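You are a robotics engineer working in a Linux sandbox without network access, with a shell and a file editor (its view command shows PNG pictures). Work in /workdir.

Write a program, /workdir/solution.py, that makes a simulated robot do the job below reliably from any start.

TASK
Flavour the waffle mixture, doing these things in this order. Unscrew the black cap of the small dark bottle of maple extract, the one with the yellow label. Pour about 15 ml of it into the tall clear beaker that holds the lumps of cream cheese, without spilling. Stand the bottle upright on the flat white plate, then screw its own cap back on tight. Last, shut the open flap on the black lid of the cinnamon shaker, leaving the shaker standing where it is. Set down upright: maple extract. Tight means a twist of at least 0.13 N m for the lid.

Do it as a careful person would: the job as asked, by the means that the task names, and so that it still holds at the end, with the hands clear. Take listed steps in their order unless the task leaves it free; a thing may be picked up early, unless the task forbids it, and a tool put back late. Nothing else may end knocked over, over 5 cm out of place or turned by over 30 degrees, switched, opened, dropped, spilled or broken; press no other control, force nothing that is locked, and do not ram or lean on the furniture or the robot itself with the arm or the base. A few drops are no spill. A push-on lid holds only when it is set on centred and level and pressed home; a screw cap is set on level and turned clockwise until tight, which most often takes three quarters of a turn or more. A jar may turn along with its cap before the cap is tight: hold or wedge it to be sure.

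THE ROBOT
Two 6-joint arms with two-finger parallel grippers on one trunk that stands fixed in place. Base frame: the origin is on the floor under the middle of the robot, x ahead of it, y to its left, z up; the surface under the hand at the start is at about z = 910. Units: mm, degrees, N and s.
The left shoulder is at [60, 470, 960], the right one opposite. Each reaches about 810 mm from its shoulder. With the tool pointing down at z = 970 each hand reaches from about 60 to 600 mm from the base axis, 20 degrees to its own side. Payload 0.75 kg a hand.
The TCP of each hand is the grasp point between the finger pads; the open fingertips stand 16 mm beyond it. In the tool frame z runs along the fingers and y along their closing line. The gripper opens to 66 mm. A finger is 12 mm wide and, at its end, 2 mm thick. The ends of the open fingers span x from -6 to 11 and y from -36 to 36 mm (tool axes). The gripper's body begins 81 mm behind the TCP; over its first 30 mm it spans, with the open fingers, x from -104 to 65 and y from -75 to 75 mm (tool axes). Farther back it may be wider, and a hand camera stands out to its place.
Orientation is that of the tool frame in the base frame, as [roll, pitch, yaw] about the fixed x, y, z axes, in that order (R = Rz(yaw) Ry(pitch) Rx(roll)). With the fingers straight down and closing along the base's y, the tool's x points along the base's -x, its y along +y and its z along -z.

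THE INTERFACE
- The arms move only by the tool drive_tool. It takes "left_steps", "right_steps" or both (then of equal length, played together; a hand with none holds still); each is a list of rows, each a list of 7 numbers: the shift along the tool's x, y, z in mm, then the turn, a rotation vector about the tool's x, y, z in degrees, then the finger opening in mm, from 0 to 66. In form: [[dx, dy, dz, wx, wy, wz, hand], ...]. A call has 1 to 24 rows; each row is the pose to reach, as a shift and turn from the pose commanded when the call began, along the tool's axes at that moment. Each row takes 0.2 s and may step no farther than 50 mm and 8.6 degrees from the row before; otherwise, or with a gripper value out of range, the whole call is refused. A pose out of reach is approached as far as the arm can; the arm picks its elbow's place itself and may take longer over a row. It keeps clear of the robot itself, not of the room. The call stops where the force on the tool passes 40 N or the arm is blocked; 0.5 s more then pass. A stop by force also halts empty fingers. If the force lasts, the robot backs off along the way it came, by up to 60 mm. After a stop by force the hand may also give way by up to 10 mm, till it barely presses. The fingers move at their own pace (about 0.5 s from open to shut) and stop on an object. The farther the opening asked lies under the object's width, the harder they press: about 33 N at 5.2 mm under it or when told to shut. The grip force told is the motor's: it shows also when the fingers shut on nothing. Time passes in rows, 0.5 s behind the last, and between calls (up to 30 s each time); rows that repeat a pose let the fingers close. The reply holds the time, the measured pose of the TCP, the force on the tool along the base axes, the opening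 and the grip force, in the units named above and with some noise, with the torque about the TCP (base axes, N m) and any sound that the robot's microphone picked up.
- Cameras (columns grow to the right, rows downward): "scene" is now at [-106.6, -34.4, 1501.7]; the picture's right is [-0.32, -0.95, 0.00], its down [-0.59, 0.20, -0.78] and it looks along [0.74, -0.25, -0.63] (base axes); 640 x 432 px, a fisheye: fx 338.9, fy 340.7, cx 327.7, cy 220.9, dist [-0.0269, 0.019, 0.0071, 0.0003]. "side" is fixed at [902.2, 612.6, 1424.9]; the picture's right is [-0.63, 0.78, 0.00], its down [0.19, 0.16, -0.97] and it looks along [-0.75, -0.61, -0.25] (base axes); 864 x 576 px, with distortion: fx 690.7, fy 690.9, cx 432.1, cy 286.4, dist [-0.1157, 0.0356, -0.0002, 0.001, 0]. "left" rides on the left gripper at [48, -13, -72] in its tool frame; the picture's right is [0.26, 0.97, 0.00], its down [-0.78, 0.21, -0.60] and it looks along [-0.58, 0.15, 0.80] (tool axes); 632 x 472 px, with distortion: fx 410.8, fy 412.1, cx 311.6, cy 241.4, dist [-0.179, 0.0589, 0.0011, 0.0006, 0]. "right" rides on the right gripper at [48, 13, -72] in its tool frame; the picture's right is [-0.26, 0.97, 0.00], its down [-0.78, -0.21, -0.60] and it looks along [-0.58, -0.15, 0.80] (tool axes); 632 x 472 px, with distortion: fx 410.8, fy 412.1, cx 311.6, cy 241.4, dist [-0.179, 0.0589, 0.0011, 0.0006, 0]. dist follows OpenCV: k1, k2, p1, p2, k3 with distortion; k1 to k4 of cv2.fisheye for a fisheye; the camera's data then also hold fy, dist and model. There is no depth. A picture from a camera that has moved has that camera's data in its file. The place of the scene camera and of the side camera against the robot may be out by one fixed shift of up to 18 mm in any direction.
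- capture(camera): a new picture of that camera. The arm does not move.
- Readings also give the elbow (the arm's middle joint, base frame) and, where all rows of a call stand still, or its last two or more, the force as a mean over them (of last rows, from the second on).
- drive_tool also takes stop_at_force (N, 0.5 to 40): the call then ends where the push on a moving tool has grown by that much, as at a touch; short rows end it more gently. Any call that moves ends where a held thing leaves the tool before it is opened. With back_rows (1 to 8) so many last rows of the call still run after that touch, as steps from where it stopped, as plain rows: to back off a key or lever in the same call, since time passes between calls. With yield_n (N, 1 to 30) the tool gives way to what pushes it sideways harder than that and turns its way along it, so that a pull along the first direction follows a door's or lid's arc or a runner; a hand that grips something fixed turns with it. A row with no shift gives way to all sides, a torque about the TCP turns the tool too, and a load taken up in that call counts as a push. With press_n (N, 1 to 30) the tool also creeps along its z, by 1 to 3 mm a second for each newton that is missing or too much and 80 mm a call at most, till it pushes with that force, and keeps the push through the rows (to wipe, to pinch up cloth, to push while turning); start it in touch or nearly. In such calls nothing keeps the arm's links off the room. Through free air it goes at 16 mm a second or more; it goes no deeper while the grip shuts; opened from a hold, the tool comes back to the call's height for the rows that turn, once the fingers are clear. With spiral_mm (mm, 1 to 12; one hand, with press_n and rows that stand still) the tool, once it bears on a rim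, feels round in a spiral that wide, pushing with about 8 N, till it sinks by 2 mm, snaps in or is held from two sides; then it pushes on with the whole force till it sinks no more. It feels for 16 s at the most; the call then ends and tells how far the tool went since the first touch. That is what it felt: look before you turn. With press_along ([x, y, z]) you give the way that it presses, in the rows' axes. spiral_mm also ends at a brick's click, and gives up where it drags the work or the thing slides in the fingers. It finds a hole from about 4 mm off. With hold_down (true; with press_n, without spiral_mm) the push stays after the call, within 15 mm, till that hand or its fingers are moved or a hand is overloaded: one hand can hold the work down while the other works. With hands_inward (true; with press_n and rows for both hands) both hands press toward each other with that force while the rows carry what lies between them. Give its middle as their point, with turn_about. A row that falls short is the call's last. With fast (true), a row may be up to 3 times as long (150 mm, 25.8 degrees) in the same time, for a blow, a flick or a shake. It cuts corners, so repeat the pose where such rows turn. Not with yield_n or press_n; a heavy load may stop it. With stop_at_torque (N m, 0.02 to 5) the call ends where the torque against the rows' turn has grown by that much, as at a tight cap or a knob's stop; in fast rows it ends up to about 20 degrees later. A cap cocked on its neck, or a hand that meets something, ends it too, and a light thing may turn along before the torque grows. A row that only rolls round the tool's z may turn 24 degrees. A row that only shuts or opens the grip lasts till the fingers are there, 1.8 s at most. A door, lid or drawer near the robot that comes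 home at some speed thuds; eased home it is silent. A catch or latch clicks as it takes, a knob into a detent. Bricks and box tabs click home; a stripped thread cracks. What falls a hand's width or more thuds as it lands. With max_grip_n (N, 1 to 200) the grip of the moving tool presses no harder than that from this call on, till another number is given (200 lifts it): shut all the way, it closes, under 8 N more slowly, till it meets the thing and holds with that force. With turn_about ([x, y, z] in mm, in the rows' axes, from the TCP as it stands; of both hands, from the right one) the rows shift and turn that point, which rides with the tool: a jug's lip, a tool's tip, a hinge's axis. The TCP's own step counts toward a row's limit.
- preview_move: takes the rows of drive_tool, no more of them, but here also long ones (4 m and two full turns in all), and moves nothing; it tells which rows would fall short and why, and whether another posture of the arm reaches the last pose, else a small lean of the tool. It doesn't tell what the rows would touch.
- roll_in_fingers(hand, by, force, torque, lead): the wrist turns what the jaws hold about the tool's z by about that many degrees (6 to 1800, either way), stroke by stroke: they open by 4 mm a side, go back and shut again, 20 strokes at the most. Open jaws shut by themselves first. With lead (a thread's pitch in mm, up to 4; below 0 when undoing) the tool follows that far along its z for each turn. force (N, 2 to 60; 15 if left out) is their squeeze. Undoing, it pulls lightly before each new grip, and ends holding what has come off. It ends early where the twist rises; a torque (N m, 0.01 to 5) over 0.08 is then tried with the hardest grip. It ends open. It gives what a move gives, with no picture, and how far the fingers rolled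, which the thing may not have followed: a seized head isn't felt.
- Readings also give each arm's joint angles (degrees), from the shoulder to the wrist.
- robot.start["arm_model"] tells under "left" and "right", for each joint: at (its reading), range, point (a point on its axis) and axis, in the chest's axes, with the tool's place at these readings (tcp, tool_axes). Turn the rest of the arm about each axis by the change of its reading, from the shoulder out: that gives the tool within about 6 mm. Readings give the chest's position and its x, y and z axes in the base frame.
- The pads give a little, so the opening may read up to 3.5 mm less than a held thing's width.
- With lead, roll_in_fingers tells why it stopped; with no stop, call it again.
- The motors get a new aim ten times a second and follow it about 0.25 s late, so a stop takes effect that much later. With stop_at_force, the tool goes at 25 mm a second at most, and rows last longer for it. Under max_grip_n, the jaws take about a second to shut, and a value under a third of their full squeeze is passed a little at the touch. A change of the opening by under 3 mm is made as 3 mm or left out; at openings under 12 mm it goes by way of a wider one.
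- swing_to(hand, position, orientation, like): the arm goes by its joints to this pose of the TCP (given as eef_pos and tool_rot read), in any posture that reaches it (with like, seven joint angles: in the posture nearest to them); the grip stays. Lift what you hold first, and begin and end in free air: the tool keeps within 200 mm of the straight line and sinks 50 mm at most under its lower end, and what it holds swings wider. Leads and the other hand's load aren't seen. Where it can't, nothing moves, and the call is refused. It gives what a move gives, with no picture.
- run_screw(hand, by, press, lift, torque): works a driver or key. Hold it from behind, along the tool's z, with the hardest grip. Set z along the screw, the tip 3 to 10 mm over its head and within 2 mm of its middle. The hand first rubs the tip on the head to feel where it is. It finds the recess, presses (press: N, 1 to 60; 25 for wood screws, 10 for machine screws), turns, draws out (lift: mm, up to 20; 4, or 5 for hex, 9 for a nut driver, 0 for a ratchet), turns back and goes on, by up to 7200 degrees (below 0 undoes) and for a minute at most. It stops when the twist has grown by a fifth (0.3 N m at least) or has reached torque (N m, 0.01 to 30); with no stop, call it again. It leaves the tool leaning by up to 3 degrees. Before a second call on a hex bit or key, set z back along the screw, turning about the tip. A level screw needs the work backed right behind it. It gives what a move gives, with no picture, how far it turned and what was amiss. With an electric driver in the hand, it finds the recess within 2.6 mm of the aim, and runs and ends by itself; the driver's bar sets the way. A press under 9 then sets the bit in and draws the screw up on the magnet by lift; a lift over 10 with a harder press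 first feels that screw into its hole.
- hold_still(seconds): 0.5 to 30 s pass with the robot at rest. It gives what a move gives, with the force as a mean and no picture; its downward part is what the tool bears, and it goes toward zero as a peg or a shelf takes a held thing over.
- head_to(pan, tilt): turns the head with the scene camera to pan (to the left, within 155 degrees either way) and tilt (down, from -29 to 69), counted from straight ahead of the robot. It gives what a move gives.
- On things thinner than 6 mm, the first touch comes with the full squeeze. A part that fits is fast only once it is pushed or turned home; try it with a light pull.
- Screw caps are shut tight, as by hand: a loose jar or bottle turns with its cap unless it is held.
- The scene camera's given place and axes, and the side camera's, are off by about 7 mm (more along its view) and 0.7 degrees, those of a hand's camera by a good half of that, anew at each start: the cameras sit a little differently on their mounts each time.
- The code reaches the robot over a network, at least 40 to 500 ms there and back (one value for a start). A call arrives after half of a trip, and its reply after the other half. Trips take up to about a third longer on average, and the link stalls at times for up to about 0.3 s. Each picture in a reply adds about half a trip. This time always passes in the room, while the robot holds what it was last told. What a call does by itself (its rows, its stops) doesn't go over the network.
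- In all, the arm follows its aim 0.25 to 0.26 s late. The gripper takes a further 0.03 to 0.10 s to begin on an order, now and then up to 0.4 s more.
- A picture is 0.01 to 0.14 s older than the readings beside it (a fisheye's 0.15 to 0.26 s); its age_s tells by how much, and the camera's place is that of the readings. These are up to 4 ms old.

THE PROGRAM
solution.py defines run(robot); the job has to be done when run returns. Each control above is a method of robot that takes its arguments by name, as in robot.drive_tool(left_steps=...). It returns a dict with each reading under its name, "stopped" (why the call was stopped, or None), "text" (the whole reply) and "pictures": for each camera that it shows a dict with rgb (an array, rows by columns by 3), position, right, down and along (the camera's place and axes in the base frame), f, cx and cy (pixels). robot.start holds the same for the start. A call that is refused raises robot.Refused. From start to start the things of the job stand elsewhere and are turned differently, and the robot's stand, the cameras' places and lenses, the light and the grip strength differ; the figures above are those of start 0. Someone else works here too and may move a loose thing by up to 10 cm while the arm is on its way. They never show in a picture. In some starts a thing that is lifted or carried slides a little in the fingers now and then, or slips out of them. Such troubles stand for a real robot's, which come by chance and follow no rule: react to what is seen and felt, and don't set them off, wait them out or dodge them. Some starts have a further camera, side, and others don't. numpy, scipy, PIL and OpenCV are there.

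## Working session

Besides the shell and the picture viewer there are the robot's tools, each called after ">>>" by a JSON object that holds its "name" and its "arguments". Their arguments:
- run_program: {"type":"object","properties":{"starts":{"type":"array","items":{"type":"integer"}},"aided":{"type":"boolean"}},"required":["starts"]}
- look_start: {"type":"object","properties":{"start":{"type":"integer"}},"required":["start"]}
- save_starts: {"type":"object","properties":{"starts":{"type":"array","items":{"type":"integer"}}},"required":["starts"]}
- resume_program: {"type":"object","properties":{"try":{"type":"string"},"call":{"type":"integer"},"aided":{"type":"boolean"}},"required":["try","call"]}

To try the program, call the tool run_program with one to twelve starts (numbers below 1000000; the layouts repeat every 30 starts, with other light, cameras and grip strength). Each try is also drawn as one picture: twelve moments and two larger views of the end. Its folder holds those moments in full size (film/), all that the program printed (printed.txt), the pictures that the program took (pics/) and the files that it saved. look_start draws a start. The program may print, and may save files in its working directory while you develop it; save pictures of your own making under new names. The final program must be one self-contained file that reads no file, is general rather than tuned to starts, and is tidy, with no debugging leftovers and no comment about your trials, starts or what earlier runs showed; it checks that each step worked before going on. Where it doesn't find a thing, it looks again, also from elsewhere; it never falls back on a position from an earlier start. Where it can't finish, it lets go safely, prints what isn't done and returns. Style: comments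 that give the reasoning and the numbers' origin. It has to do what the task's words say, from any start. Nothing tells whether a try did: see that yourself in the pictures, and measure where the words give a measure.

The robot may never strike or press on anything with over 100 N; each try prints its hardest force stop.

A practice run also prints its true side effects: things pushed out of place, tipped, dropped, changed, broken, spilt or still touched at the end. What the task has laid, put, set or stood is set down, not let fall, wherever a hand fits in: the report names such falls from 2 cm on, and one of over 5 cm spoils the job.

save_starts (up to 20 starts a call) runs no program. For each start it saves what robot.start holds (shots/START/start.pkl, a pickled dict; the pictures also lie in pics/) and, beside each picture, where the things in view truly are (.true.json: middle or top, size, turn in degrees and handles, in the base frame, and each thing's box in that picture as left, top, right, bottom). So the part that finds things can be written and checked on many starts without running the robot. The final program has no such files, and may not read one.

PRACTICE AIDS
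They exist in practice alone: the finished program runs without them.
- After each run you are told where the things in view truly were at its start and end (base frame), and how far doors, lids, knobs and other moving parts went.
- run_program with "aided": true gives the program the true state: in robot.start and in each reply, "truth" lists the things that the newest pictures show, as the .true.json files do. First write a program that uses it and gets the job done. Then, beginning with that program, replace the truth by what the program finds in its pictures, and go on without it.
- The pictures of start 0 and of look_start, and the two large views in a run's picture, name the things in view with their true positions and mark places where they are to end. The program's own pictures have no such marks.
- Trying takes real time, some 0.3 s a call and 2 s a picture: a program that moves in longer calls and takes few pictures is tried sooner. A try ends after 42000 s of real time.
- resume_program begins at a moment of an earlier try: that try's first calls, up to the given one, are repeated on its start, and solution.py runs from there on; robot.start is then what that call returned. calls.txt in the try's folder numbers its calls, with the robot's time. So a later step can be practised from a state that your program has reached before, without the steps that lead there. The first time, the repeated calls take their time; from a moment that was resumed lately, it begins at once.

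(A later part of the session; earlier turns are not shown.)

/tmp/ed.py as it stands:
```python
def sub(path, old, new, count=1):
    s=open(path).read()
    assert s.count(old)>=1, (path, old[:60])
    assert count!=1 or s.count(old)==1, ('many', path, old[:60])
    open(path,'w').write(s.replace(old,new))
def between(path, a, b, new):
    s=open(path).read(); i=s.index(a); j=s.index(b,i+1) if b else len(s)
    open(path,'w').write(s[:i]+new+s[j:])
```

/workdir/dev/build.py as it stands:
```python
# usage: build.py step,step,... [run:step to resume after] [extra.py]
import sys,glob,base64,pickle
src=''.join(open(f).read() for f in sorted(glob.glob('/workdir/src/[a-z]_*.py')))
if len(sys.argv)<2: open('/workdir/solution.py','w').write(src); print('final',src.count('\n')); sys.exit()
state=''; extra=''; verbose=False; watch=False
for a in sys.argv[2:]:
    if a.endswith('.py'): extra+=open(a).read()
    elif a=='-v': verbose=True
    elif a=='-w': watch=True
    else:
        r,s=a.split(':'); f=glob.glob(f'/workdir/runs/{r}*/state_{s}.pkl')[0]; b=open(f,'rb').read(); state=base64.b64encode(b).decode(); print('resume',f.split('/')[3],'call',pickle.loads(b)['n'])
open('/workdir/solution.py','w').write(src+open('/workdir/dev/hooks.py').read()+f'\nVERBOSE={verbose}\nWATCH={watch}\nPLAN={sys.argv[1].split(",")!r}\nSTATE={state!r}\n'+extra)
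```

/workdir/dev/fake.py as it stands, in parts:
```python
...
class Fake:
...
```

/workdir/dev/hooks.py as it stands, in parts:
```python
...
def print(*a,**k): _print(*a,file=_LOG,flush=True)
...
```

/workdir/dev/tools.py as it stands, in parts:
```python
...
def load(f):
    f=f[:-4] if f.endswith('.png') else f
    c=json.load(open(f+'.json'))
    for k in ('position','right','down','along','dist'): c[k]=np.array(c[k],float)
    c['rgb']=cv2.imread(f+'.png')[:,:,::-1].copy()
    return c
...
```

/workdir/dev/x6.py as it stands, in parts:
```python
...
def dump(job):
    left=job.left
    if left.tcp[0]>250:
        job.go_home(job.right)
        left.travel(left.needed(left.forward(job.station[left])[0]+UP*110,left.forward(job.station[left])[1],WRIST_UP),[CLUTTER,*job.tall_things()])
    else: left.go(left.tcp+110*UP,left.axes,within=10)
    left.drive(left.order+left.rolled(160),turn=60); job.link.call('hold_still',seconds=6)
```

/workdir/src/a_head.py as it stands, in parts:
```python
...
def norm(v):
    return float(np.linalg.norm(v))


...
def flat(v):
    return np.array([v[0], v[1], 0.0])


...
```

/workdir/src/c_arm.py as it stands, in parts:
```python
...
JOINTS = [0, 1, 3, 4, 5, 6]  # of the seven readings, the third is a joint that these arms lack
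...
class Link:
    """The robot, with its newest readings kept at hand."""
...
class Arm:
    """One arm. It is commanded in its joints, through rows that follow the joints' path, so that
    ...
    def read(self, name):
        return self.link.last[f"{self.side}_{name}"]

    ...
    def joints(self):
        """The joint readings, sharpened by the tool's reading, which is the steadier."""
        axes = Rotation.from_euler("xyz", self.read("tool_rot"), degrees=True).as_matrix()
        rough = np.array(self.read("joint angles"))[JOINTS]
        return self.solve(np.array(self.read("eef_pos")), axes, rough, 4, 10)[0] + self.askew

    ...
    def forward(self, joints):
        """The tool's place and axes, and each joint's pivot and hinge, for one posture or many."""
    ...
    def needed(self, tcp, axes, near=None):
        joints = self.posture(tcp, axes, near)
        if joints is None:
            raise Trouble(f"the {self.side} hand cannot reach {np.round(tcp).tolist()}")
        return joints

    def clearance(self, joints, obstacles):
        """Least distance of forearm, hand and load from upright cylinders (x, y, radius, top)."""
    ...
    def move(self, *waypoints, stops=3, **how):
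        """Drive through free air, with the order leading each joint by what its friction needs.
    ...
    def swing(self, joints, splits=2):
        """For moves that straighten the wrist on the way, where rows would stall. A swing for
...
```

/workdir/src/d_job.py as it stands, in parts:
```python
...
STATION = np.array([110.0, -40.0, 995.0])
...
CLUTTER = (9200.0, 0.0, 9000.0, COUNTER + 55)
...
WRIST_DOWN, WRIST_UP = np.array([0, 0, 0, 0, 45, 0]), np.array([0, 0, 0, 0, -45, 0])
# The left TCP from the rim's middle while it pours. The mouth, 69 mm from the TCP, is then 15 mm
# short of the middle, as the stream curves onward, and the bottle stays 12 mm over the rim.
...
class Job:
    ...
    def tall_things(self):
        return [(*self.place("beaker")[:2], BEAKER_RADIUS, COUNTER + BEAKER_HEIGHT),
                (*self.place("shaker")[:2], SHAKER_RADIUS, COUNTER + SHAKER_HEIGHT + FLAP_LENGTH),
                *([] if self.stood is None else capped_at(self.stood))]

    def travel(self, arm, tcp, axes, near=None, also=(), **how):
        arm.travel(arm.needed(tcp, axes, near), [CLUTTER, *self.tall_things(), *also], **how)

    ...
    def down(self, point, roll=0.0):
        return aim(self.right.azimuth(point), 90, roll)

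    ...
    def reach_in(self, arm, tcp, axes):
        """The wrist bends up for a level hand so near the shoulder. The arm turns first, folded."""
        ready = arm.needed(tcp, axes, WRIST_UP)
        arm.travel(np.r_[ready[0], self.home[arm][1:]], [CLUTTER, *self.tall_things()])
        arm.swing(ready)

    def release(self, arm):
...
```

```bash
cd /workdir; cat > dev/swingclear.py <<'EOF'
exec(open('/workdir/dev/fake.py').read())
from scipy.spatial import cKDTree
link=Link(Fake(0)); L,R=Arm(link,'left'),Arm(link,'right')
def box(x,y,z,s=8): return np.array(list(itertools.product(*(np.linspace(a,b,2+int((b-a)/s)) for a,b in (x,y,z)))))
def body(gap):
    return np.vstack([box((-104,65),(-25,25),(-140,-81)),box((-25,25),(-75,75),(-125,-81)),box((-40,40),(-40,40),(-230,-125)),
                      *(box((-6,11),sorted((s*gap/2,s*(gap/2+8))),(-81,16)) for s in (-1,1))])
def cloud(arm,q,gap):
    t,A=arm.forward(np.array(q))[:2]; return t+body(gap)@A.T
def path_clear(arm,q0,q1,other,qo,show=False):
    tree=cKDTree(cloud(other,qo,40)); out=[]
    for s in np.linspace(0,1,21):
        q=q0+s*(q1-q0); P=cloud(arm,q,66); d=tree.query(P)[0]; out.append(d.min())
        if show: print('%.2f'%s,q,arm.forward(q)[0],'%.0f'%d.min(),body(66)[d.argmin()],body(40)[tree.query(P)[1][d.argmin()]])
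    return np.array(out)
J=lambda c,s: np.array(c[s+'_joint angles'])[JOINTS]
if __name__=='__main__':
    C,F=pickle.load(open('/workdir/runs/101_start214/log.pkl','rb')); c=[c for n,_,c in C if n==173][0]
    q0=J(c,'left'); path_clear(L,q0,np.r_[q0[0],L.order[1:]],R,J(c,'right'),True)
    res=[]
    for f in sorted(_g.glob('/workdir/runs/0[6-9]*/log.pkl')+_g.glob('/workdir/runs/1*/log.pkl')):
        C,F=pickle.load(open(f,'rb'))
        for (n0,_,a),(n,name,b) in zip(C,C[1:]):
            if name!='swing_to': continue
            for s,o,arm,oth in (('left','right',L,R),('right','left',R,L)):
                if norm(J(a,s)-J(b,s))>30 and norm(flat(np.array(a[o+'_eef_pos'])-STATION))<80:
                    d=path_clear(arm,J(a,s),J(b,s),oth,J(a,o)); res.append((d.min(),s,'in' if J(b,s)[4]<0 else 'out',f[14:26],n,d.argmin(),J(a,o)[5]))
    for k in (('left','in'),('left','out'),('right','out'),('right','in')):
        r=sorted(x for x in res if x[1:3]==k)
        if r: print(k,len(r),np.percentile([x[0] for x in r],[0,5,25,50,75,100]),[(round(x[0]),)+x[3:] for x in r[:5]])
EOF
python3 dev/swingclear.py
```

```text
0.00 [ 83.7   1.5 149.7  -0.8 -67.9   0.3] [ 102.4   61.6 1018.8] 55 [11. 33. 16.] [ 11. -28.  16.]
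0.05 [ 83.7   0.5 146.8  -0.8 -59.1   0.3] [ 104.3   48.  1013.7] 44 [-0.3 33.  16. ] [ 11. -28.  16.]
0.10 [ 83.7  -0.6 143.8  -0.7 -50.2   0.2] [ 105.9   36.5 1009.7] 34 [-6. 33. 16.] [ 11. -28.  16.]
0.15 [ 83.7  -1.6 140.9  -0.7 -41.4   0.2] [ 107.3   27.4 1006.9] 28 [-6. 33. 16.] [ 11. -28.  16.]
0.20 [ 83.7  -2.6 137.9  -0.6 -32.5   0.2] [ 108.4   20.7 1005.3] 25 [-6. 33. 16.] [ 11. -28.  16.]
0.25 [ 83.7  -3.7 135.   -0.6 -23.7   0.2] [ 109.2   16.3 1004.9] 15 [-104.   -10.7  -81. ] [-25.  -75.  -95.7]
0.30 [ 83.7  -4.7 132.   -0.6 -14.9   0.1] [ 109.8   14.5 1005.8] 3 [-104.   -10.7  -81. ] [ -25.  -75. -103.]
0.35 [ 83.7  -5.8 129.1  -0.5  -6.    0.1] [ 110.    15.1 1008. ] 3 [-104.    -3.6  -88.4] [ -17.9  -75.  -110.3]
0.40 [ 83.7  -6.8 126.1  -0.5   2.8   0.1] [ 109.9   18.1 1011.5] 2 [-104.   -10.7  -81. ] [ -17.9  -59.2 -110.3]
0.45 [ 83.7  -7.8 123.2  -0.4  11.6   0. ] [ 109.6   23.7 1016.5] 1 [-104.    10.7  -81. ] [   3.6  -59.2 -117.7]
0.50 [ 83.7  -8.9 120.3  -0.4  20.5   0. ] [ 108.9   31.6 1022.8] 1 [-96.3   3.6 -81. ] [  -3.6  -59.2 -117.7]
0.55 [ 83.7  -9.9 117.3  -0.4  29.3  -0. ] [ 107.9   42.  1030.5] 1 [-96.3   3.6 -81. ] [  -3.6  -59.2 -125. ]
0.60 [ 83.7 -10.9 114.4  -0.3  38.2  -0. ] [ 106.5   54.7 1039.6] 3 [-81.  -17.9 -81. ] [ -25.   -67.1 -125. ]
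0.65 [ 83.7 -12.  111.4  -0.3  47.   -0.1] [ 104.9   69.7 1050.1] 7 [-73.3 -10.7 -81. ] [ -25.  -75. -125.]
0.70 [ 83.7 -13.  108.5  -0.2  55.8  -0.1] [ 103.    87.  1061.8] 18 [-81.  -10.7 -81. ] [ -25.  -75. -125.]
0.75 [ 83.7 -14.  105.5  -0.2  64.7  -0.1] [ 100.8  106.3 1074.9] 29 [-104.  -25.  -81.] [ -32.7  -40.  -162.5]
0.80 [ 83.7 -15.1 102.6  -0.2  73.5  -0.1] [  98.3  127.6 1089.2] 40 [-104.  -25.  -81.] [ -40.  -40. -170.]
0.85 [ 83.7 -16.1  99.6  -0.1  82.4  -0.2] [  95.6  150.8 1104.8] 54 [-104.  -25.  -81.] [ -40.   -40.  -177.5]
0.90 [ 83.7 -17.2  96.7  -0.1  91.2  -0.2] [  92.7  175.8 1121.4] 70 [-104.  -25.  -81.] [ -40.  -40. -185.]
0.95 [ 83.7 -18.2  93.7  -0.  100.   -0.2] [  89.7  202.4 1139.1] 89 [-104.  -25.  -81.] [ -40.  -40. -200.]
1.00 [ 83.7 -19.2  90.8   0.  108.9  -0.3] [  86.4  230.6 1157.8] 110 [-104.   -25.  -103.1] [ -40.  -40. -230.]
('left', 'in') 161 [ 0.1  0.4  0.7  1.3  2.  52.1] [(0, '061_start104', 22, np.int64(9), np.float64(89.8)), (0, '080_start34/', 23, np.int64(10), np.float64(89.9)), (0, '077_start51/', 22, np.int64(10), np.float64(89.9)), (0, '077_start35/', 22, np.int64(13), np.float64(89.9)), (0, '101_start211', 60, np.int64(12), np.float64(90.3))]
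('left', 'out') 82 [ 0.2  0.6  0.9  1.6  3.7 24.2] [(0, '064_start120', 176, np.int64(9), np.float64(-90.0)), (0, '070_start150', 201, np.int64(10), np.float64(-90.2)), (0, '101_start214', 174, np.int64(20), np.float64(-90.0)), (0, '064_start132', 167, np.int64(11), np.float64(-90.4)), (1, '064_start124', 156, np.int64(8), np.float64(-89.7))]
('right', 'out') 11 [ 12.1  14.1  19.   32.6  82.7 103.4] [(12, '075_start51/', 46, np.int64(7), np.float64(-3.2)), (16, '061_start105', 82, np.int64(6), np.float64(-8.7)), (17, '067_start153', 116, np.int64(6), np.float64(-2.0)), (21, '069_start151', 82, np.int64(5), np.float64(3.4)), (30, '066_start151', 82, np.int64(5), np.float64(5.1))]
```

View /workdir/runs/101_start214/film/11_219s.png

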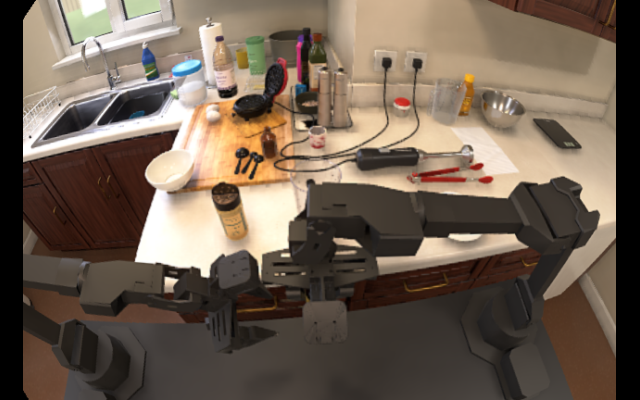

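```bash
cd /workdir; cat > /tmp/a2.py <<'EOF'
__name__='x'
exec(open('/workdir/dev/swingclear.py').read())
print('limits',L.limits.T); print(L.pivots, L.shoulder)
cases=[]
for f in sorted(_g.glob('/workdir/runs/0[6-9]*/log.pkl')+_g.glob('/workdir/runs/1*/log.pkl')):
    C,F=pickle.load(open(f,'rb'))
    for (n0,_,a),(n,name,b) in zip(C,C[1:]):
        if name!='swing_to': continue
        for s,o,arm,oth in (('left','right',L,R),('right','left',R,L)):
            if norm(J(a,s)-J(b,s))>30 and norm(flat(np.array(a[o+'_eef_pos'])-STATION))<80 and min(J(a,s)[4],J(b,s)[4])<-20:
                q=J(b,s) if J(b,s)[4]<0 else J(a,s)
                cases.append((s,q,J(a,o),f[14:26],n))
pickle.dump(cases,open('/tmp/cases.pkl','wb'))
for s in ('left','right'):
    Q=np.array([c[1] for c in cases if c[0]==s]); print(s,len(Q),np.percentile(Q,[0,5,50,95,100],axis=0))
C,F=pickle.load(open('/workdir/runs/101_start214/log.pkl','rb')); c=[c for n,_,c in C if n==173][0]
q0=J(c,'left'); qo=J(c,'right')
for q1 in (-19,-30,-40,-50):
  for q2 in (91,105,120,135):
    row=[]
    for q4 in (20,40,60,80,109):
        q=np.array([q0[0],q1,q2,0,q4,0]); d=path_clear(L,q0,q,R,qo)
        P=np.array([cloud(L,x,66) for x in np.linspace(q0,q,21)])
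        own=np.hypot(*(P[...,:2]-L.shoulder[:2]).reshape(-1,2).T).min()
        row.append('%3.0f z%4.0f own%3.0f p%3.0f'%(d.min(),P[...,2].min(),own,math.degrees(math.asin(-L.forward(q)[1][2,2]))))
    print(q1,q2,' | '.join(row))
EOF
python3 /tmp/a2.py
```

```text
limits [[-175. -104.    2. -175. -105. -175.]
 [ 175.   70.  178.  175.  126.  175.]]
[[  60.   469.7  911.9]
 [  60.   469.7  959.9]
 [  17.3  469.6 1262.8]
 [ 207.1  470.  1326. ]
 [ 301.9  470.1 1357.7]
 [ 301.1  470.1 1252.9]] [ 60.  469.7 959.9]
left 243 [[ 74.7  -9.4 145.2 -12.8 -67.9 -10. ]
 [ 79.1  -5.4 147.8  -6.8 -60.9  -5.9]
 [ 84.4  -2.2 148.9  -0.2 -56.8   0. ]
 [ 88.9   1.2 150.8   5.3 -52.6   6. ]
 [ 91.6   5.2 151.7  10.3 -39.7  10.4]]
right 7 [[ 82.5 -28.  160.4  -0.1 -44.5  -1.8]
 [ 82.5 -28.  160.5  -0.  -44.5  -1.6]
 [ 83.3 -26.8 160.9   2.1 -42.5  -0.6]
 [ 83.8 -26.6 161.2   7.2 -39.5  -0.1]
 [ 83.9 -26.5 161.2   8.3 -38.5  -0.1]]
-19 91   0 z 938 own177 p  2 |   0 z 938 own177 p 22 |   1 z 938 own177 p 42 |   2 z 938 own177 p 62 |   0 z 938 own177 p 89
-19 105   1 z 938 own177 p 16 |   0 z 938 own177 p 36 |   4 z 938 own177 p 56 |   1 z 938 own177 p 76 |   4 z 938 own164 p 75
-19 120   7 z 938 own177 p 31 |   8 z 938 own177 p 51 |   8 z 938 own177 p 71 |  26 z 934 own177 p 89 |  45 z 902 own137 p 60
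-19 135  36 z 938 own177 p 46 |  44 z 926 own177 p 66 |  52 z 897 own168 p 86 |  53 z 877 own133 p 74 |  53 z 858 own 76 p 45
-30 91   0 z 938 own128 p -9 |   0 z 938 own127 p 11 |   0 z 938 own118 p 31 |   1 z 938 own114 p 51 |   8 z 938 own110 p 80
-30 105   1 z 938 own158 p  5 |   0 z 938 own147 p 25 |   2 z 938 own142 p 45 |  19 z 938 own142 p 65 |   8 z 938 own118 p 86
-30 120   1 z 938 own160 p 20 |  28 z 938 own153 p 40 |  28 z 938 own152 p 60 |  25 z 938 own148 p 80 |  33 z 938 own102 p 71
-30 135  48 z 938 own144 p 35 |  49 z 938 own141 p 55 |  50 z 938 own144 p 75 |  52 z 916 own116 p 85 |  53 z 889 own 70 p 56
-40 91   1 z 938 own 45 p-19 |   1 z 938 own 55 p  1 |   1 z 938 own 44 p 21 |   1 z 938 own 37 p 41 |  11 z 938 own 38 p 70
-40 105   2 z 938 own 91 p -5 |   1 z 938 own 85 p 15 |   1 z 938 own 77 p 35 |  15 z 938 own 75 p 55 |  24 z 938 own 66 p 84
-40 120   1 z 938 own112 p 10 |   6 z 938 own102 p 30 |  40 z 938 own 98 p 50 |  41 z 938 own100 p 70 |  36 z 938 own 66 p 81
-40 135  36 z 938 own107 p 25 |  51 z 938 own102 p 45 |  52 z 938 own103 p 65 |  52 z 938 own 92 p 85 |  54 z 918 own 44 p 66
-50 91   0 z 938 own  4 p-29 |   1 z 938 own  4 p -9 |   1 z 938 own  4 p 11 |   0 z 938 own  4 p 31 |   2 z 938 own  4 p 60
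-50 105   1 z 938 own 15 p-15 |   1 z 938 own 21 p  5 |   1 z 938 own 11 p 25 |   4 z 938 own  6 p 45 |  36 z 938 own  8 p 74
-50 120   2 z 938 own 60 p -0 |   2 z 938 own 48 p 20 |  21 z 938 own 42 p 40 |  44 z 938 own 41 p 60 |  46 z 938 own 27 p 89
-50 135  22 z 938 own 68 p 15 |  49 z 938 own 60 p 35 |  53 z 938 own 57 p 55 |  53 z 938 own 60 p 75 |  54 z 938 own 16 p 76
```

```bash
cd /workdir; cat > /tmp/a3.py <<'EOF'
__name__='x'
exec(open('/workdir/dev/swingclear.py').read())
cases=pickle.load(open('/tmp/cases.pkl','rb'))
for F in ([-19.2,90.8,0,108.9,0],[-30,135,0,55,0],[-32,138,0,55,0],[-35,140,0,55,0],[-35,145,0,45,0]):
    for s,arm,oth in (('left',L,R),('right',R,L)):
        out=[]
        for c in [c for c in cases if c[0]==s][::3 if s=='left' else 1]:
            q=np.r_[c[1][0],F]; d=path_clear(arm,c[1],q,oth,c[2])
            z=[cloud(arm,x,66)[:,2].min() for x in np.linspace(c[1],q,11)]
            h=path_clear(arm,arm.order,q,oth,c[2]).min()
            cl=arm.clearance(np.linspace(arm.order,q,30),[CLUTTER]).min()
            out.append((d.min(),d.min()-d[0],min(z),min(z)-z[0],h,cl))
        out=np.array(out); print(F,s,'clear',np.percentile(out[:,0],[0,5,50]),'loss',out[:,1].min().round(),'z',out[:,2].min().round(),'dz',out[:,3].min().round(),'home leg',out[:,4].min().round(),'clutter',out[:,5].min().round(),'tcp',arm.forward(q)[0])
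EOF
python3 /tmp/a3.py; grep -n 'home\[arm\]\[1:\]' src/*.py
```

```text
[-19.2, 90.8, 0, 108.9, 0] left clear [0.2 0.5 1.2] loss -65.0 z 917.0 dz 0.0 home leg 108.0 clutter 175.0 tcp [  87.7  230.7 1157.7]
[-19.2, 90.8, 0, 108.9, 0] right clear [12.2 13.2 20.4] loss -44.0 z 975.0 dz 0.0 home leg 185.0 clutter 175.0 tcp [  86.4 -231.1 1157.8]
[-30, 135, 0, 55, 0] left clear [36.4 47.3 54.3] loss -7.0 z 917.0 dz -4.0 home leg 87.0 clutter 21.0 tcp [ 89.9 211.7 984.1]
[-30, 135, 0, 55, 0] right clear [40.3 41.1 47.6] loss -16.0 z 958.0 dz -23.0 home leg 101.0 clutter 31.0 tcp [  88.5 -212.1  984.1]
[-32, 138, 0, 55, 0] left clear [38.  48.  55.6] loss -4.0 z 917.0 dz -11.0 home leg 100.0 clutter 17.0 tcp [ 88.2 226.3 974.3]
[-32, 138, 0, 55, 0] right clear [43.5 44.3 50.6] loss -13.0 z 949.0 dz -31.0 home leg 104.0 clutter 26.0 tcp [  86.9 -226.7  974.3]
[-35, 140, 0, 55, 0] left clear [38.7 48.  55.8] loss -3.0 z 917.0 dz -9.0 home leg 110.0 clutter 19.0 tcp [ 87.  236.4 974.4]
[-35, 140, 0, 55, 0] right clear [45.8 46.6 52.6] loss -10.0 z 950.0 dz -30.0 home leg 115.0 clutter 28.0 tcp [  85.8 -236.8  974.5]
[-35, 145, 0, 45, 0] left clear [39.5 48.  56.2] loss -1.0 z 917.0 dz -24.0 home leg 112.0 clutter 2.0 tcp [ 88.  228.2 956.1]
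[-35, 145, 0, 45, 0] right clear [48.  48.9 54.5] loss -8.0 z 937.0 dz -45.0 home leg 111.0 clutter 12.0 tcp [  86.7 -228.6  956.2]
src/d_job.py:435:        arm.travel(np.r_[ready[0], self.home[arm][1:]], [CLUTTER, *self.tall_things()])
src/d_job.py:442:        arm.swing(np.r_[arm.joints[0], self.home[arm][1:]])
```

```bash
cd /workdir; cat > /tmp/e2.py <<'EOF'
exec(open('/tmp/ed.py').read())
sub('src/d_job.py',
'''        """The wrist bends up for a level hand so near the shoulder. The arm turns first, folded."""
        ready = arm.needed(tcp, axes, WRIST_UP)
        arm.travel(np.r_[ready[0], self.home[arm][1:]], [CLUTTER, *self.tall_things()])
        arm.swing(ready)
''',
'''        """The wrist bends up for a level hand so near the shoulder. The arm turns first, then folds."""
        ready = arm.needed(tcp, axes, WRIST_UP)
        arm.travel(np.r_[ready[0], self.home[arm][1:]], [CLUTTER, *self.tall_things()])
        arm.move(np.r_[ready[0], FOLDED])
        arm.swing(ready)
''')
sub('src/d_job.py',
'''        arm.swing(np.r_[arm.joints[0], self.home[arm][1:]])
''',
'''        arm.swing(np.r_[arm.joints[0], FOLDED])
        arm.move(np.r_[arm.joints[0], self.home[arm][1:]])
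''')
sub('src/d_job.py',
'''# The left TCP from the rim's middle while it pours.''',
'''# The joints from the shoulder on, with the hand drawn in and pointing down. Between this and level
# its tall back passes 50 mm short of the other hand at the station.
FOLDED = np.array([-30, 135, 0, 55, 0])
# The left TCP from the rim's middle while it pours.''')
EOF
python3 /tmp/e2.py
cat > /tmp/a4.py <<'EOF'
__name__='x'
exec(open('/workdir/dev/swingclear.py').read())
def solid(arm,q):
    t,A=arm.forward(np.array(q))[:2]
    return t+np.vstack([box((-104,65),(-25,25),(-140,-81),5),box((-25,25),(-75,75),(-125,-81),5),box((35,70),(-30,30),(-100,-60),5)])@A.T
res=[]
for f in sorted(_g.glob('/workdir/runs/0[7-9]*/log.pkl')+_g.glob('/workdir/runs/1*/log.pkl')):
    C,F=pickle.load(open(f,'rb')); best={}
    for n,name,c in C:
        l,r=np.array(c['left_eef_pos']),np.array(c['right_eef_pos'])
        if name=='capture' or norm(l-r)>260: continue
        q=J(c,'right'); ql=J(c,'left')
        phase='pour' if l[0]>200 else 'fallen' if q[4]<0 else 'first' if abs(q[5]-90)<8 and r[2]-l[2]<50 else 'back' if abs(q[5]+90)<8 and r[2]-l[2]<50 else 'other'
        d=cKDTree(solid(R,q)).query(solid(L,ql))[0].min()
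        if d<best.get(phase,(999,))[0]: best[phase]=(d,r[2]-l[2],n)
    res+=[(p,)+v+(f[14:26],) for p,v in best.items()]
for p in ('first','back','other','fallen','pour'):
    r=sorted(x[1:] for x in res if x[0]==p)
    if r: print(p,len(r),'d',np.percentile([x[0] for x in r],[0,5,25,50,95]),'dz',np.percentile([x[1] for x in r],[0,5,50,95]),[(round(x[0]),round(x[1]))+x[2:] for x in r[:4]])
EOF
python3 /tmp/a4.py; grep -n -B6 'other arm' runs/034_start5/log.txt runs/089_start39/log.txt | cut -c1-260 | head -40
```

```text
first 94 d [ 0.4  0.7  1.7  3.8 10.9] dz [ 9.6 12.1 22.9 32.7] [(0, 22, 32, '070_start155'), (0, 25, 70, '098_start139'), (0, 19, 73, '098_start136'), (1, 21, 74, '094_start57/')]
back 45 d [ 0.2  0.6  2.2  5.2 11.7] dz [ 6.4  9.9 20.7 33.6] [(0, 8, 160, '075_start51/'), (0, 16, 198, '070_start150'), (1, 14, 188, '075_start52/'), (1, 16, 183, '081_start52/')]
other 101 d [ 7.9 15.5 20.3 23.  32. ] dz [50.2 56.1 65.8 74.5] [(8, 56, 154, '075_start51/'), (8, 58, 122, '075_start59/'), (11, 56, 152, '070_start153'), (13, 56, 71, '070_start150')]
fallen 4 d [106.8 106.9 107.4 113.5 145.5] dz [ 7.7 10.3 26.1 27. ] [(107, 25, 44, '075_start51/'), (108, 27, 13, '087_start162'), (119, 27, 32, '089_start46/'), (150, 8, 70, '084_start162')]
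pour 2 d [143.2 143.2 143.3 143.3 143.3] dz [-89.4 -87.9 -74.  -60. ] [(143, -89, 131, '075_start52/'), (143, -58, 132, '098_start139')]
runs/034_start5/log.txt:1:   STOP 108 stopped (right hand): the force on the tool passed its limit at 40 N (the readings are from after the stop) (hand on the other arm); the commanded pose is now the measured one
runs/034_start5/log.txt:2:    > 108 stopped (right hand): the force on the tool passed its limit at 40 N (the readings are from after the stop) (hand on the other arm); the commanded pose is now the measured one
--
runs/089_start39/log.txt-19-   find (28, 'left') LABELLED_SIDE 0.84 [ 83.7 -62.1 965.4] d [-24.8 -18.   -7.6] lean [-0.2  1.7]
runs/089_start39/log.txt-20-   find (30, 'left') LABELLED_SIDE 0.80 [ 87.9 -60.3 971.6] d [4.2 1.8 6.2] lean [-0.6 -1. ]
runs/089_start39/log.txt-21-   find (32, 'left') LABELLED_SIDE 0.67 [ 92.4 -58.5 973.3] d [4.4 1.8 1.7] lean [-1.4 -1.8]
runs/089_start39/log.txt-22-   fingers 0 37 left [ 91.2 -58.8 997.5] q [ 88.1  15.8 124.6   5.1 -49.3  -4.7] lead [-0.1 -2.   0.1 -0.4 -0.5  0.3] gap 33.0 F [1.1, -9.4, -5.8] T 0.12
runs/089_start39/log.txt-23-== hand_to_left call 37 t 59.4 real 38 maple  [97.0, -32.0, 1029.0] y163.0 t3 | lid [98.0, -30.0, 1069.0] y163.0 t3 | rel 0
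runs/089_start39/log.txt-24-   fingers 66 38 right [ 113.9  -47.  1042.2] q [ 83.  -13.  120.9  -1.5  23.3   0.5] lead [ 0.6 -1.4 -0.4  1.  -0.1 -0. ] gap 65.5 F [5.4, 3.9, -2.6] T -0.08
runs/089_start39/log.txt:25:   STOP 39 stopped in row 3 (right hand): the force on the tool passed its limit at 44 N (the readings are from after the stop) (hand on the other arm); the commanded pose is now the measured one
```

```bash
cd /workdir; for i in 15 16 17 18; do echo "--- x$i"; cut -c1-220 dev/x$i.py | head -24; done; for r in 088 089; do for d in runs/${r}_*; do echo $d $(grep '^PLAN' $d/solution.py) $(grep -c . $d/log.txt); done; done
```

```text
--- x15

def slip(job):
    arm=job.right; mv=Arm.move; rng=np.random.default_rng(int(abs(job.seen['plate'][0])*1000))
    def _m(self,*w,**k):
        P=np.array([self.joints,*w]); path=np.concatenate([np.linspace(a,b,20) for a,b in zip(P,P[1:])]); T=self.forward(path)[0]
        if self is not arm or norm(T[-1]-T[0])<100 or self.gap>30 or not self.load: return mv(self,*w,**k)
        Arm.move=mv
        i=rng.choice(np.where((T[:,0]>320)&(np.linalg.norm(T-T[0],axis=1)>90))[0]); j=max(0,int(np.where(np.linalg.norm(T[:i]-T[i],axis=1)>85)[0].max()))
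        lead=self.order-self.joints
        self.drive(*(x+lead for x in (*w[:j//20],path[j])),speed=120)
        c=Link.call
        def _o(s,name,**kw):
            for r in kw['right_steps'][-2:]: r[6]=32
            return c(s,name,**kw)
        Link.call=_o; self.drive(path[i]+lead,speed=120); Link.call=c
        self.opening=32; self.link.call('hold_still',seconds=1); self.link.look('scene'); print('SLIP',DEV['n'],self.tcp,tru('lid'))
        raise Lost('test')
    Arm.move=_m
_br=Job.barest_roll
def _br2(self,*a):
    r=_br(self,*a); print('   barest',r,tru('lid')); return r
Job.barest_roll=_br2
_rt=Job.right_cap
def _rt2(self):
--- x16

def refetch(job):
    job.turn_head(0,0); job.bare_spot(job.survey('beaker','plate','shaker'))
    first=[1]; fs=Job.fetch_standing; st=Job.survey
    def _f(self):
        if first: first.pop(); raise Lost('test')
        return fs(self)
    sf=Job.see_fallen
    def _sf(self,near):
        Job.see_fallen=sf; return sf(self,np.array([480,-150,1000.]))
    def _s(self,*n):
        Job.survey=st; return st(self,*[x for x in n if x!='bottle'])
    Job.fetch_standing=_f; Job.see_fallen=_sf; Job.survey=_s
    job.fetch_bottle()
_cs=Job.choose_slant
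def _cs2(self,b):
    r=_cs(self,b); print('   slant',r); return r
Job.choose_slant=_cs2
_li=Link.__init__
def _li2(self,robot):
    P=robot.start.setdefault('pictures',{})
    for s in ('left','right'):
        if s not in P: P[s]=robot.capture(camera=s)['pictures'][s]
    _li(self,robot)
--- x17

def go_on(job):
    job.seen=dict(beaker=np.array([450,46,910.]),shaker=np.array([380,180,910.]),plate=np.array([342,-172,910.]),bottle=np.array([342,-172,910.]))
    job.home[job.right]=np.array([0.1,-19.3,90.7,-0.1,108.9,-0.2]); job.spot=np.array([400,-560,910.])
    job.stood=at_height(job.right.tcp,job.right.tcp[2]-100)
    job.screw_tight(); job.withdraw(45); job.follow_bottle(CAPPED); job.go_home(job.right)
--- x18

_fb=Job.follow_bottle
FB=dict(n=0)
def _fb2(self,shape):
    a=self.right; FB['n']+=1
    if SHOVE and FB['n'] in SHOVE:
        d=flat(a.axes[:,0])*(28 if FB['n']%2 else -28)
        if a.reaches(a.tcp+d,a.axes): a.go(a.tcp+d,a.axes,speed=60); self.stood=self.stood+d; print('SHOVED',d)
    n=DEV['n']; _fb(self,shape); print('FOLLOW',FB['n'],SHAPES[id(shape)],'calls',DEV['n']-n,self.stood,tru())
Job.follow_bottle=_fb2
SHOVE=(1,3,4)
runs/088_start35 PLAN=['fake_swivel', 'hand_to_left', 'unscrew'] 21
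runs/088_start36 PLAN=['fake_swivel', 'hand_to_left', 'unscrew'] 21
runs/088_start39 PLAN=['fake_swivel', 'hand_to_left', 'unscrew'] 11
runs/088_start44 PLAN=['fake_swivel', 'hand_to_left', 'unscrew'] 21
runs/088_start46 PLAN=['fake_swivel', 'hand_to_left', 'unscrew'] 21
runs/089_start35 PLAN=['fake_swivel', 'hand_to_left', 'unscrew'] 31
runs/089_start36 PLAN=['fake_swivel', 'hand_to_left', 'unscrew'] 31
runs/089_start39 PLAN=['fake_swivel', 'hand_to_left', 'unscrew'] 28
runs/089_start44 PLAN=['fake_swivel', 'hand_to_left', 'unscrew'] 32
runs/089_start46 PLAN=['fake_swivel', 'hand_to_left', 'unscrew'] 31
```

```bash
cd /workdir; sed -n '24,60p' dev/x16.py | cut -c1-260; echo; cat runs/089_start39/log.txt | cut -c1-250 | tail -14; ls runs/089_start39/pics | tail -5
```

```text
    _li(self,robot)
Link.__init__=_li2
def shot(job):
    job.link.look('scene'); job.right.look(); print('SHOT',job.right.tcp,job.right.gap,tru())
def upright(job):
    a=job.right; job.seen=dict(beaker=np.array([479,-65,910.]),shaker=np.array([430,130,910.]),plate=np.array([410,-331,910.]))
    job.home[a]=np.r_[0,a.order[1:]]; a.opening=0; a.hang=None; job.hang(a.in_room(held_across(0)))
    job.reach_in=lambda arm,t,x: (job.__dict__.pop('reach_in'), arm.swing(arm.needed(t,x,WRIST_UP)))
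    job.hold_upright()
_hu=Job.hold_upright
def _hu2(self):
    _hu(self); print('UPRIGHT',DEV['n'],self.right.joints,self.hanging.foot,self.hanging.axis*57.3,tru())
Job.hold_upright=_hu2
def fake_swivel(job):
    job.turn_head(0,0); job.bare_spot(job.survey(*THINGS))
    p=job.place('bottle'); r=norm(flat(p-job.right.shoulder))
    th=80 if r<430 else 65 if r<470 else 50 if r<505 else 35 if r<555 else 22
    print('THETA',th,r); job.choose_grasp=lambda f,b:(th,0,0,56.)
    job.pick_bottle(); del job.choose_grasp; job.hang(job.right.in_room(held_across(0))); job.hold_upright()

   find (24, 'right') CAPPED 0.26 [ 116.1   22.1 1038.6] d [ 0.2  6.  -5.4] lean [ -6.8 -56.7]
   find (24, 'right') CAPPED 0.23 [ 114.3   16.5 1054. ] d [-1.4  2.  -3.5] lean [ -6.3 -55.8]
UPRIGHT 25 [ 83.6 -12.6 121.5   0.3  23.1  -0.3] [43.3 -1.  44. ] [-44.4   0.6 -36.2] maple  [96.0, -33.0, 1021.0] y163.0 t4 | lid [97.0, -31.0, 1061.0] y163.0 t4 | rel 0
== fake_swivel call 25 t 37.1 real 64 maple  [96.0, -33.0, 1021.0] y163.0 t4 | lid [97.0, -31.0, 1061.0] y163.0 t4 | rel 0
   find (28, 'left') LABELLED_SIDE 0.84 [ 83.7 -62.1 965.4] d [-24.8 -18.   -7.6] lean [-0.2  1.7]
   find (30, 'left') LABELLED_SIDE 0.80 [ 87.9 -60.3 971.6] d [4.2 1.8 6.2] lean [-0.6 -1. ]
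   find (32, 'left') LABELLED_SIDE 0.67 [ 92.4 -58.5 973.3] d [4.4 1.8 1.7] lean [-1.4 -1.8]
   fingers 0 37 left [ 91.2 -58.8 997.5] q [ 88.1  15.8 124.6   5.1 -49.3  -4.7] lead [-0.1 -2.   0.1 -0.4 -0.5  0.3] gap 33.0 F [1.1, -9.4, -5.8] T 0.12
== hand_to_left call 37 t 59.4 real 38 maple  [97.0, -32.0, 1029.0] y163.0 t3 | lid [98.0, -30.0, 1069.0] y163.0 t3 | rel 0
   fingers 66 38 right [ 113.9  -47.  1042.2] q [ 83.  -13.  120.9  -1.5  23.3   0.5] lead [ 0.6 -1.4 -0.4  1.  -0.1 -0. ] gap 65.5 F [5.4, 3.9, -2.6] T -0.08
   STOP 39 stopped in row 3 (right hand): the force on the tool passed its limit at 44 N (the readings are from after the stop) (hand on the other arm); the commanded pose is now the measured one
FAIL unscrew [('unscrew', 1322), ('release', 1280), ('go', 710), ('move', 686)] <run_path>.Trouble: the right arm was stopped on its way
    39 left [  84.7  -60.6 1000.5] q [ 88.7  15.7 124.2   4.7 -49.2  -4.4] lead [-0.7 -1.9  0.4  0.  -0.5  0. ] gap 32.5 F [0.4, 6.2, -0.1] T 0.11
    39 right [ 113.4  -53.6 1050.7] q [ 82.9 -14.8 120.9  -1.1  25.    2. ] lead [0. 0. 0. 0. 0. 0.] gap 66.0 F [0.3, -4.5, 1.6] T 0.04
048_scene.png
049_left.json
049_left.png
050_right.json
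050_right.png
```

```bash
cd /workdir; python3 dev/build.py open_bottle,pour,stand_on_plate dev/x4.py; python3 -m py_compile solution.py && echo ok; grep -n 'FOLDED' solution.py
```

```text
ok
874:FOLDED = np.array([-30, 135, 0, 55, 0])
1282:        arm.move(np.r_[ready[0], FOLDED])
1289:        arm.swing(np.r_[arm.joints[0], FOLDED])
```

>>> {"name": "run_program", "arguments": {"starts": [214,51], "aided": true}}

```text
start 214: the program ran to its end; ended at 223 s after 178 calls; force stops 0; side effects: none; picture: runs/102_start214/film.png
truly, at the start (base frame, mm): maple extract bottle middle [296.0, -269.0, 955.0], turned 83.0 degrees; mixing beaker middle [340.0, -63.0, 1005.0], turned -180.0 degrees; side plate middle [345.0, -424.0, 920.0], turned -66.0 degrees; cinnamon shaker flap middle [379.0, 130.0, 1055.0], turned to 88.0 degrees (shut 0.0, open 110.0); lid middle [296.0, -269.0, 995.0], turned 83.0 degrees; tongs middle [514.0, -481.0, 925.0], turned -90.0 degrees; cereal bowl middle [564.0, 327.0, 962.0], turned -90.0 degrees; cinnamon shaker cap middle [380.0, 130.0, 1029.0], turned -90.0 degrees; stick blender middle [575.0, -391.0, 940.0], turned -90.0 degrees; blender button middle [575.0, -282.0, 969.0], slid to -0.0 (shut 0.0, open 3.0); cinnamon shaker middle [380.0, 130.0, 972.0], turned -90.0 degrees; left gadget drawer middle [447.0, -343.0, 758.0], slid to 0.0 (shut 0.0, open 360.0)
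truly, at the end (base frame, mm): maple extract bottle middle [344.0, -423.0, 962.0], turned -121.0 degrees; mixing beaker middle [340.0, -63.0, 1005.0], turned -180.0 degrees; side plate middle [345.0, -424.0, 920.0], turned -66.0 degrees; cinnamon shaker flap middle [379.0, 130.0, 1055.0], turned to 88.0 degrees (shut 0.0, open 110.0); tongs middle [514.0, -481.0, 925.0], turned -90.0 degrees; lid middle [399.0, -661.0, 919.0], turned 105.0 degrees; stick blender middle [575.0, -391.0, 940.0], turned -90.0 degrees; blender button middle [575.0, -282.0, 969.0], slid to -0.0 (shut 0.0, open 3.0); left gadget drawer middle [447.0, -343.0, 758.0], slid to 0.0 (shut 0.0, open 360.0); cereal bowl middle [564.0, 327.0, 962.0], turned -90.0 degrees; cinnamon shaker cap middle [380.0, 130.0, 1029.0], turned -90.0 degrees; cream cheese lump middle [344.0, -63.0, 939.0]; cream cheese slice middle [340.0, -49.0, 971.0]; cinnamon shaker middle [380.0, 130.0, 972.0], turned -90.0 degrees; blender cord middle [695.0, -263.0, 931.0]; sweetener bottle cap middle [518.0, -65.0, 917.0], turned -90.0 degrees
truly, parts that move: cinnamon shaker flap turns from 0 (shut) to 110 (open) degrees: 88 at the start, 88 to 88 on the way, 88 at the end; blender button slides from 0 (shut) to 3 (open) mm: -0 at the start, -0 to -0 on the way, -0 at the end; left gadget drawer slides from 0 (shut) to 360 (open) mm: 0 at the start, 0 to 0 on the way, 0 at the end; cutlery drawer slides from 0 (shut) to 360 (open) mm: 0 at the start, 0 to 0 on the way, 0 at the end; right gadget drawer slides from 0 (shut) to 360 (open) mm: 0 at the start, 0 to 0 on the way, 0 at the end

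start 51: the program ran to its end; ended at 252 s after 168 calls; force stops 0; side effects: none; picture: runs/102_start51/film.png
truly, at the start (base frame, mm): maple extract bottle middle [415.0, -130.0, 955.0], turned -16.0 degrees; mixing beaker middle [433.0, 71.0, 1005.0], turned 98.0 degrees; side plate middle [402.0, -390.0, 920.0], turned -146.0 degrees; cinnamon shaker flap middle [429.0, 180.0, 1055.0], turned to 88.0 degrees (shut 0.0, open 110.0); cinnamon shaker cap middle [430.0, 180.0, 1029.0], turned -90.0 degrees; tongs middle [564.0, -431.0, 925.0], turned -90.0 degrees; cinnamon shaker middle [430.0, 180.0, 972.0], turned -90.0 degrees; cereal bowl middle [614.0, 377.0, 962.0], turned -90.0 degrees; lid middle [415.0, -130.0, 995.0], turned -16.0 degrees; stick blender middle [625.0, -341.0, 940.0], turned -90.0 degrees; blender button middle [625.0, -232.0, 969.0], slid to -0.0 (shut 0.0, open 3.0)
truly, at the end (base frame, mm): maple extract bottle middle [399.0, -389.0, 962.0], turned 142.0 degrees; mixing beaker middle [433.0, 71.0, 1005.0], turned 98.0 degrees; side plate middle [402.0, -390.0, 920.0], turned -146.0 degrees; cinnamon shaker flap middle [429.0, 180.0, 1055.0], turned to 88.0 degrees (shut 0.0, open 110.0); tongs middle [564.0, -431.0, 925.0], turned -90.0 degrees; lid middle [424.0, -608.0, 919.0], turned -6.0 degrees; stick blender middle [625.0, -341.0, 940.0], turned -90.0 degrees; blender button middle [625.0, -232.0, 969.0], slid to -0.0 (shut 0.0, open 3.0); left gadget drawer middle [497.0, -293.0, 758.0], slid to 0.0 (shut 0.0, open 360.0); cinnamon shaker cap middle [430.0, 180.0, 1029.0], turned -90.0 degrees; cinnamon shaker middle [430.0, 180.0, 972.0], turned -90.0 degrees; cereal bowl middle [614.0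, 377.0, 962.0], turned -90.0 degrees; blender cord middle [745.0, -213.0, 931.0]; paper towel middle [690.0, -638.0, 911.0], its own corners [[553.0, -568.0, 911.0], [558.0, -718.0, 911.0], [827.0, -708.0, 911.0], [822.0, -558.0, 911.0]], 100% lying open; sweetener bottle cap middle [568.0, -15.0, 917.0], turned -90.0 degrees; right gadget drawer middle [497.0, -699.0, 758.0], slid to 0.0 (shut 0.0, open 360.0)
truly, parts that move: cinnamon shaker flap turns from 0 (shut) to 110 (open) degrees: 88 at the start, 88 to 88 on the way, 88 at the end; blender button slides from 0 (shut) to 3 (open) mm: -0 at the start, -0 to -0 on the way, -0 at the end; left gadget drawer slides from 0 (shut) to 360 (open) mm: 0 at the start, 0 to 0 on the way, 0 at the end; right gadget drawer slides from 0 (shut) to 360 (open) mm: 0 at the start, 0 to 0 on the way, 0 at the end; cutlery drawer slides from 0 (shut) to 360 (open) mm: 0 at the start, 0 to 0 on the way, 0 at the end
```

```bash
cd /workdir; cat > /tmp/a5.py <<'EOF'
import pickle,glob,sys,numpy as np
np.set_printoptions(precision=1,suppress=True,linewidth=200)
def swings(pat):
    out=[]
    for f in sorted(glob.glob('/workdir/runs/'+pat+'/log.pkl')):
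        C,F=pickle.load(open(f,'rb'))
        for (n0,_,a),(n,name,b) in zip(C,C[1:]):
            if name!='swing_to': continue
            for s,o in (('left','right'),('right','left')):
                qa,qb=np.array(a[s+'_joint angles']),np.array(b[s+'_joint angles'])
                if np.linalg.norm(qa-qb)>30 and np.hypot(*(np.array(a[o+'_eef_pos'][:2])-[110,-40]))<80 and min(qa[5],qb[5])<-20:
                    out.append((np.linalg.norm(np.array(a[o+'_eef_pos'])-b[o+'_eef_pos']),b['clock']-a['clock'],s,'in' if qb[5]<0 else 'out',f[14:26],n,qb))
    return out
old=swings('0[6-9]*')+swings('101*'); print('old',len(old),np.percentile([x[0] for x in old],[50,90,95,99,100]),np.percentile([x[1] for x in old],[0,50,100]))
for x in sorted(old,key=lambda x:-x[0])[:8]: print('  %.1f %.1f'%x[:2],x[2:6])
for x in swings(sys.argv[1]): print('new %.1f %.1f'%x[:2],*x[2:])
EOF
python3 /tmp/a5.py '102*'; grep -c 'STOP\|FAIL' runs/102_*/log.txt; python3 dev/build.py fake_swivel,hand_to_left,unscrew dev/x4.py dev/x16.py; python3 -m py_compile solution.py && echo ok
```

```text
old 250 [ 0.5  0.9  1.   1.8 27.9] [2.7 4.1 4.6]
  27.9 2.7 ('left', 'out', '101_start214', 174)
  2.5 4.1 ('left', 'out', '064_start130', 189)
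  1.8 4.1 ('left', 'in', '089_start39/', 27)
  1.7 4.2 ('left', 'in', '089_start46/', 27)
  1.7 4.1 ('left', 'in', '089_start44/', 26)
  1.3 4.2 ('left', 'in', '094_start53/', 24)
  1.2 4.2 ('left', 'out', '064_start132', 167)
  1.2 4.5 ('left', 'in', '060_start72/', 97)
new 0.6 3.0 left in 102_start214 24 [ 85.1  -0.8   0.  149.    0.6 -57.7  -0.3]
new 0.5 3.0 left out 102_start214 149 [ 85.4 -28.9   0.  135.9   0.2  54.7  -0.1]
new 0.5 3.2 left in 102_start51/ 22 [ 84.8  -2.2   0.  149.    0.1 -56.1  -0.2]
new 0.4 3.2 left out 102_start51/ 135 [ 84.2 -29.1   0.  135.9  -0.2  54.5   0.1]
runs/102_start214/log.txt:0
runs/102_start51/log.txt:0
ok
```

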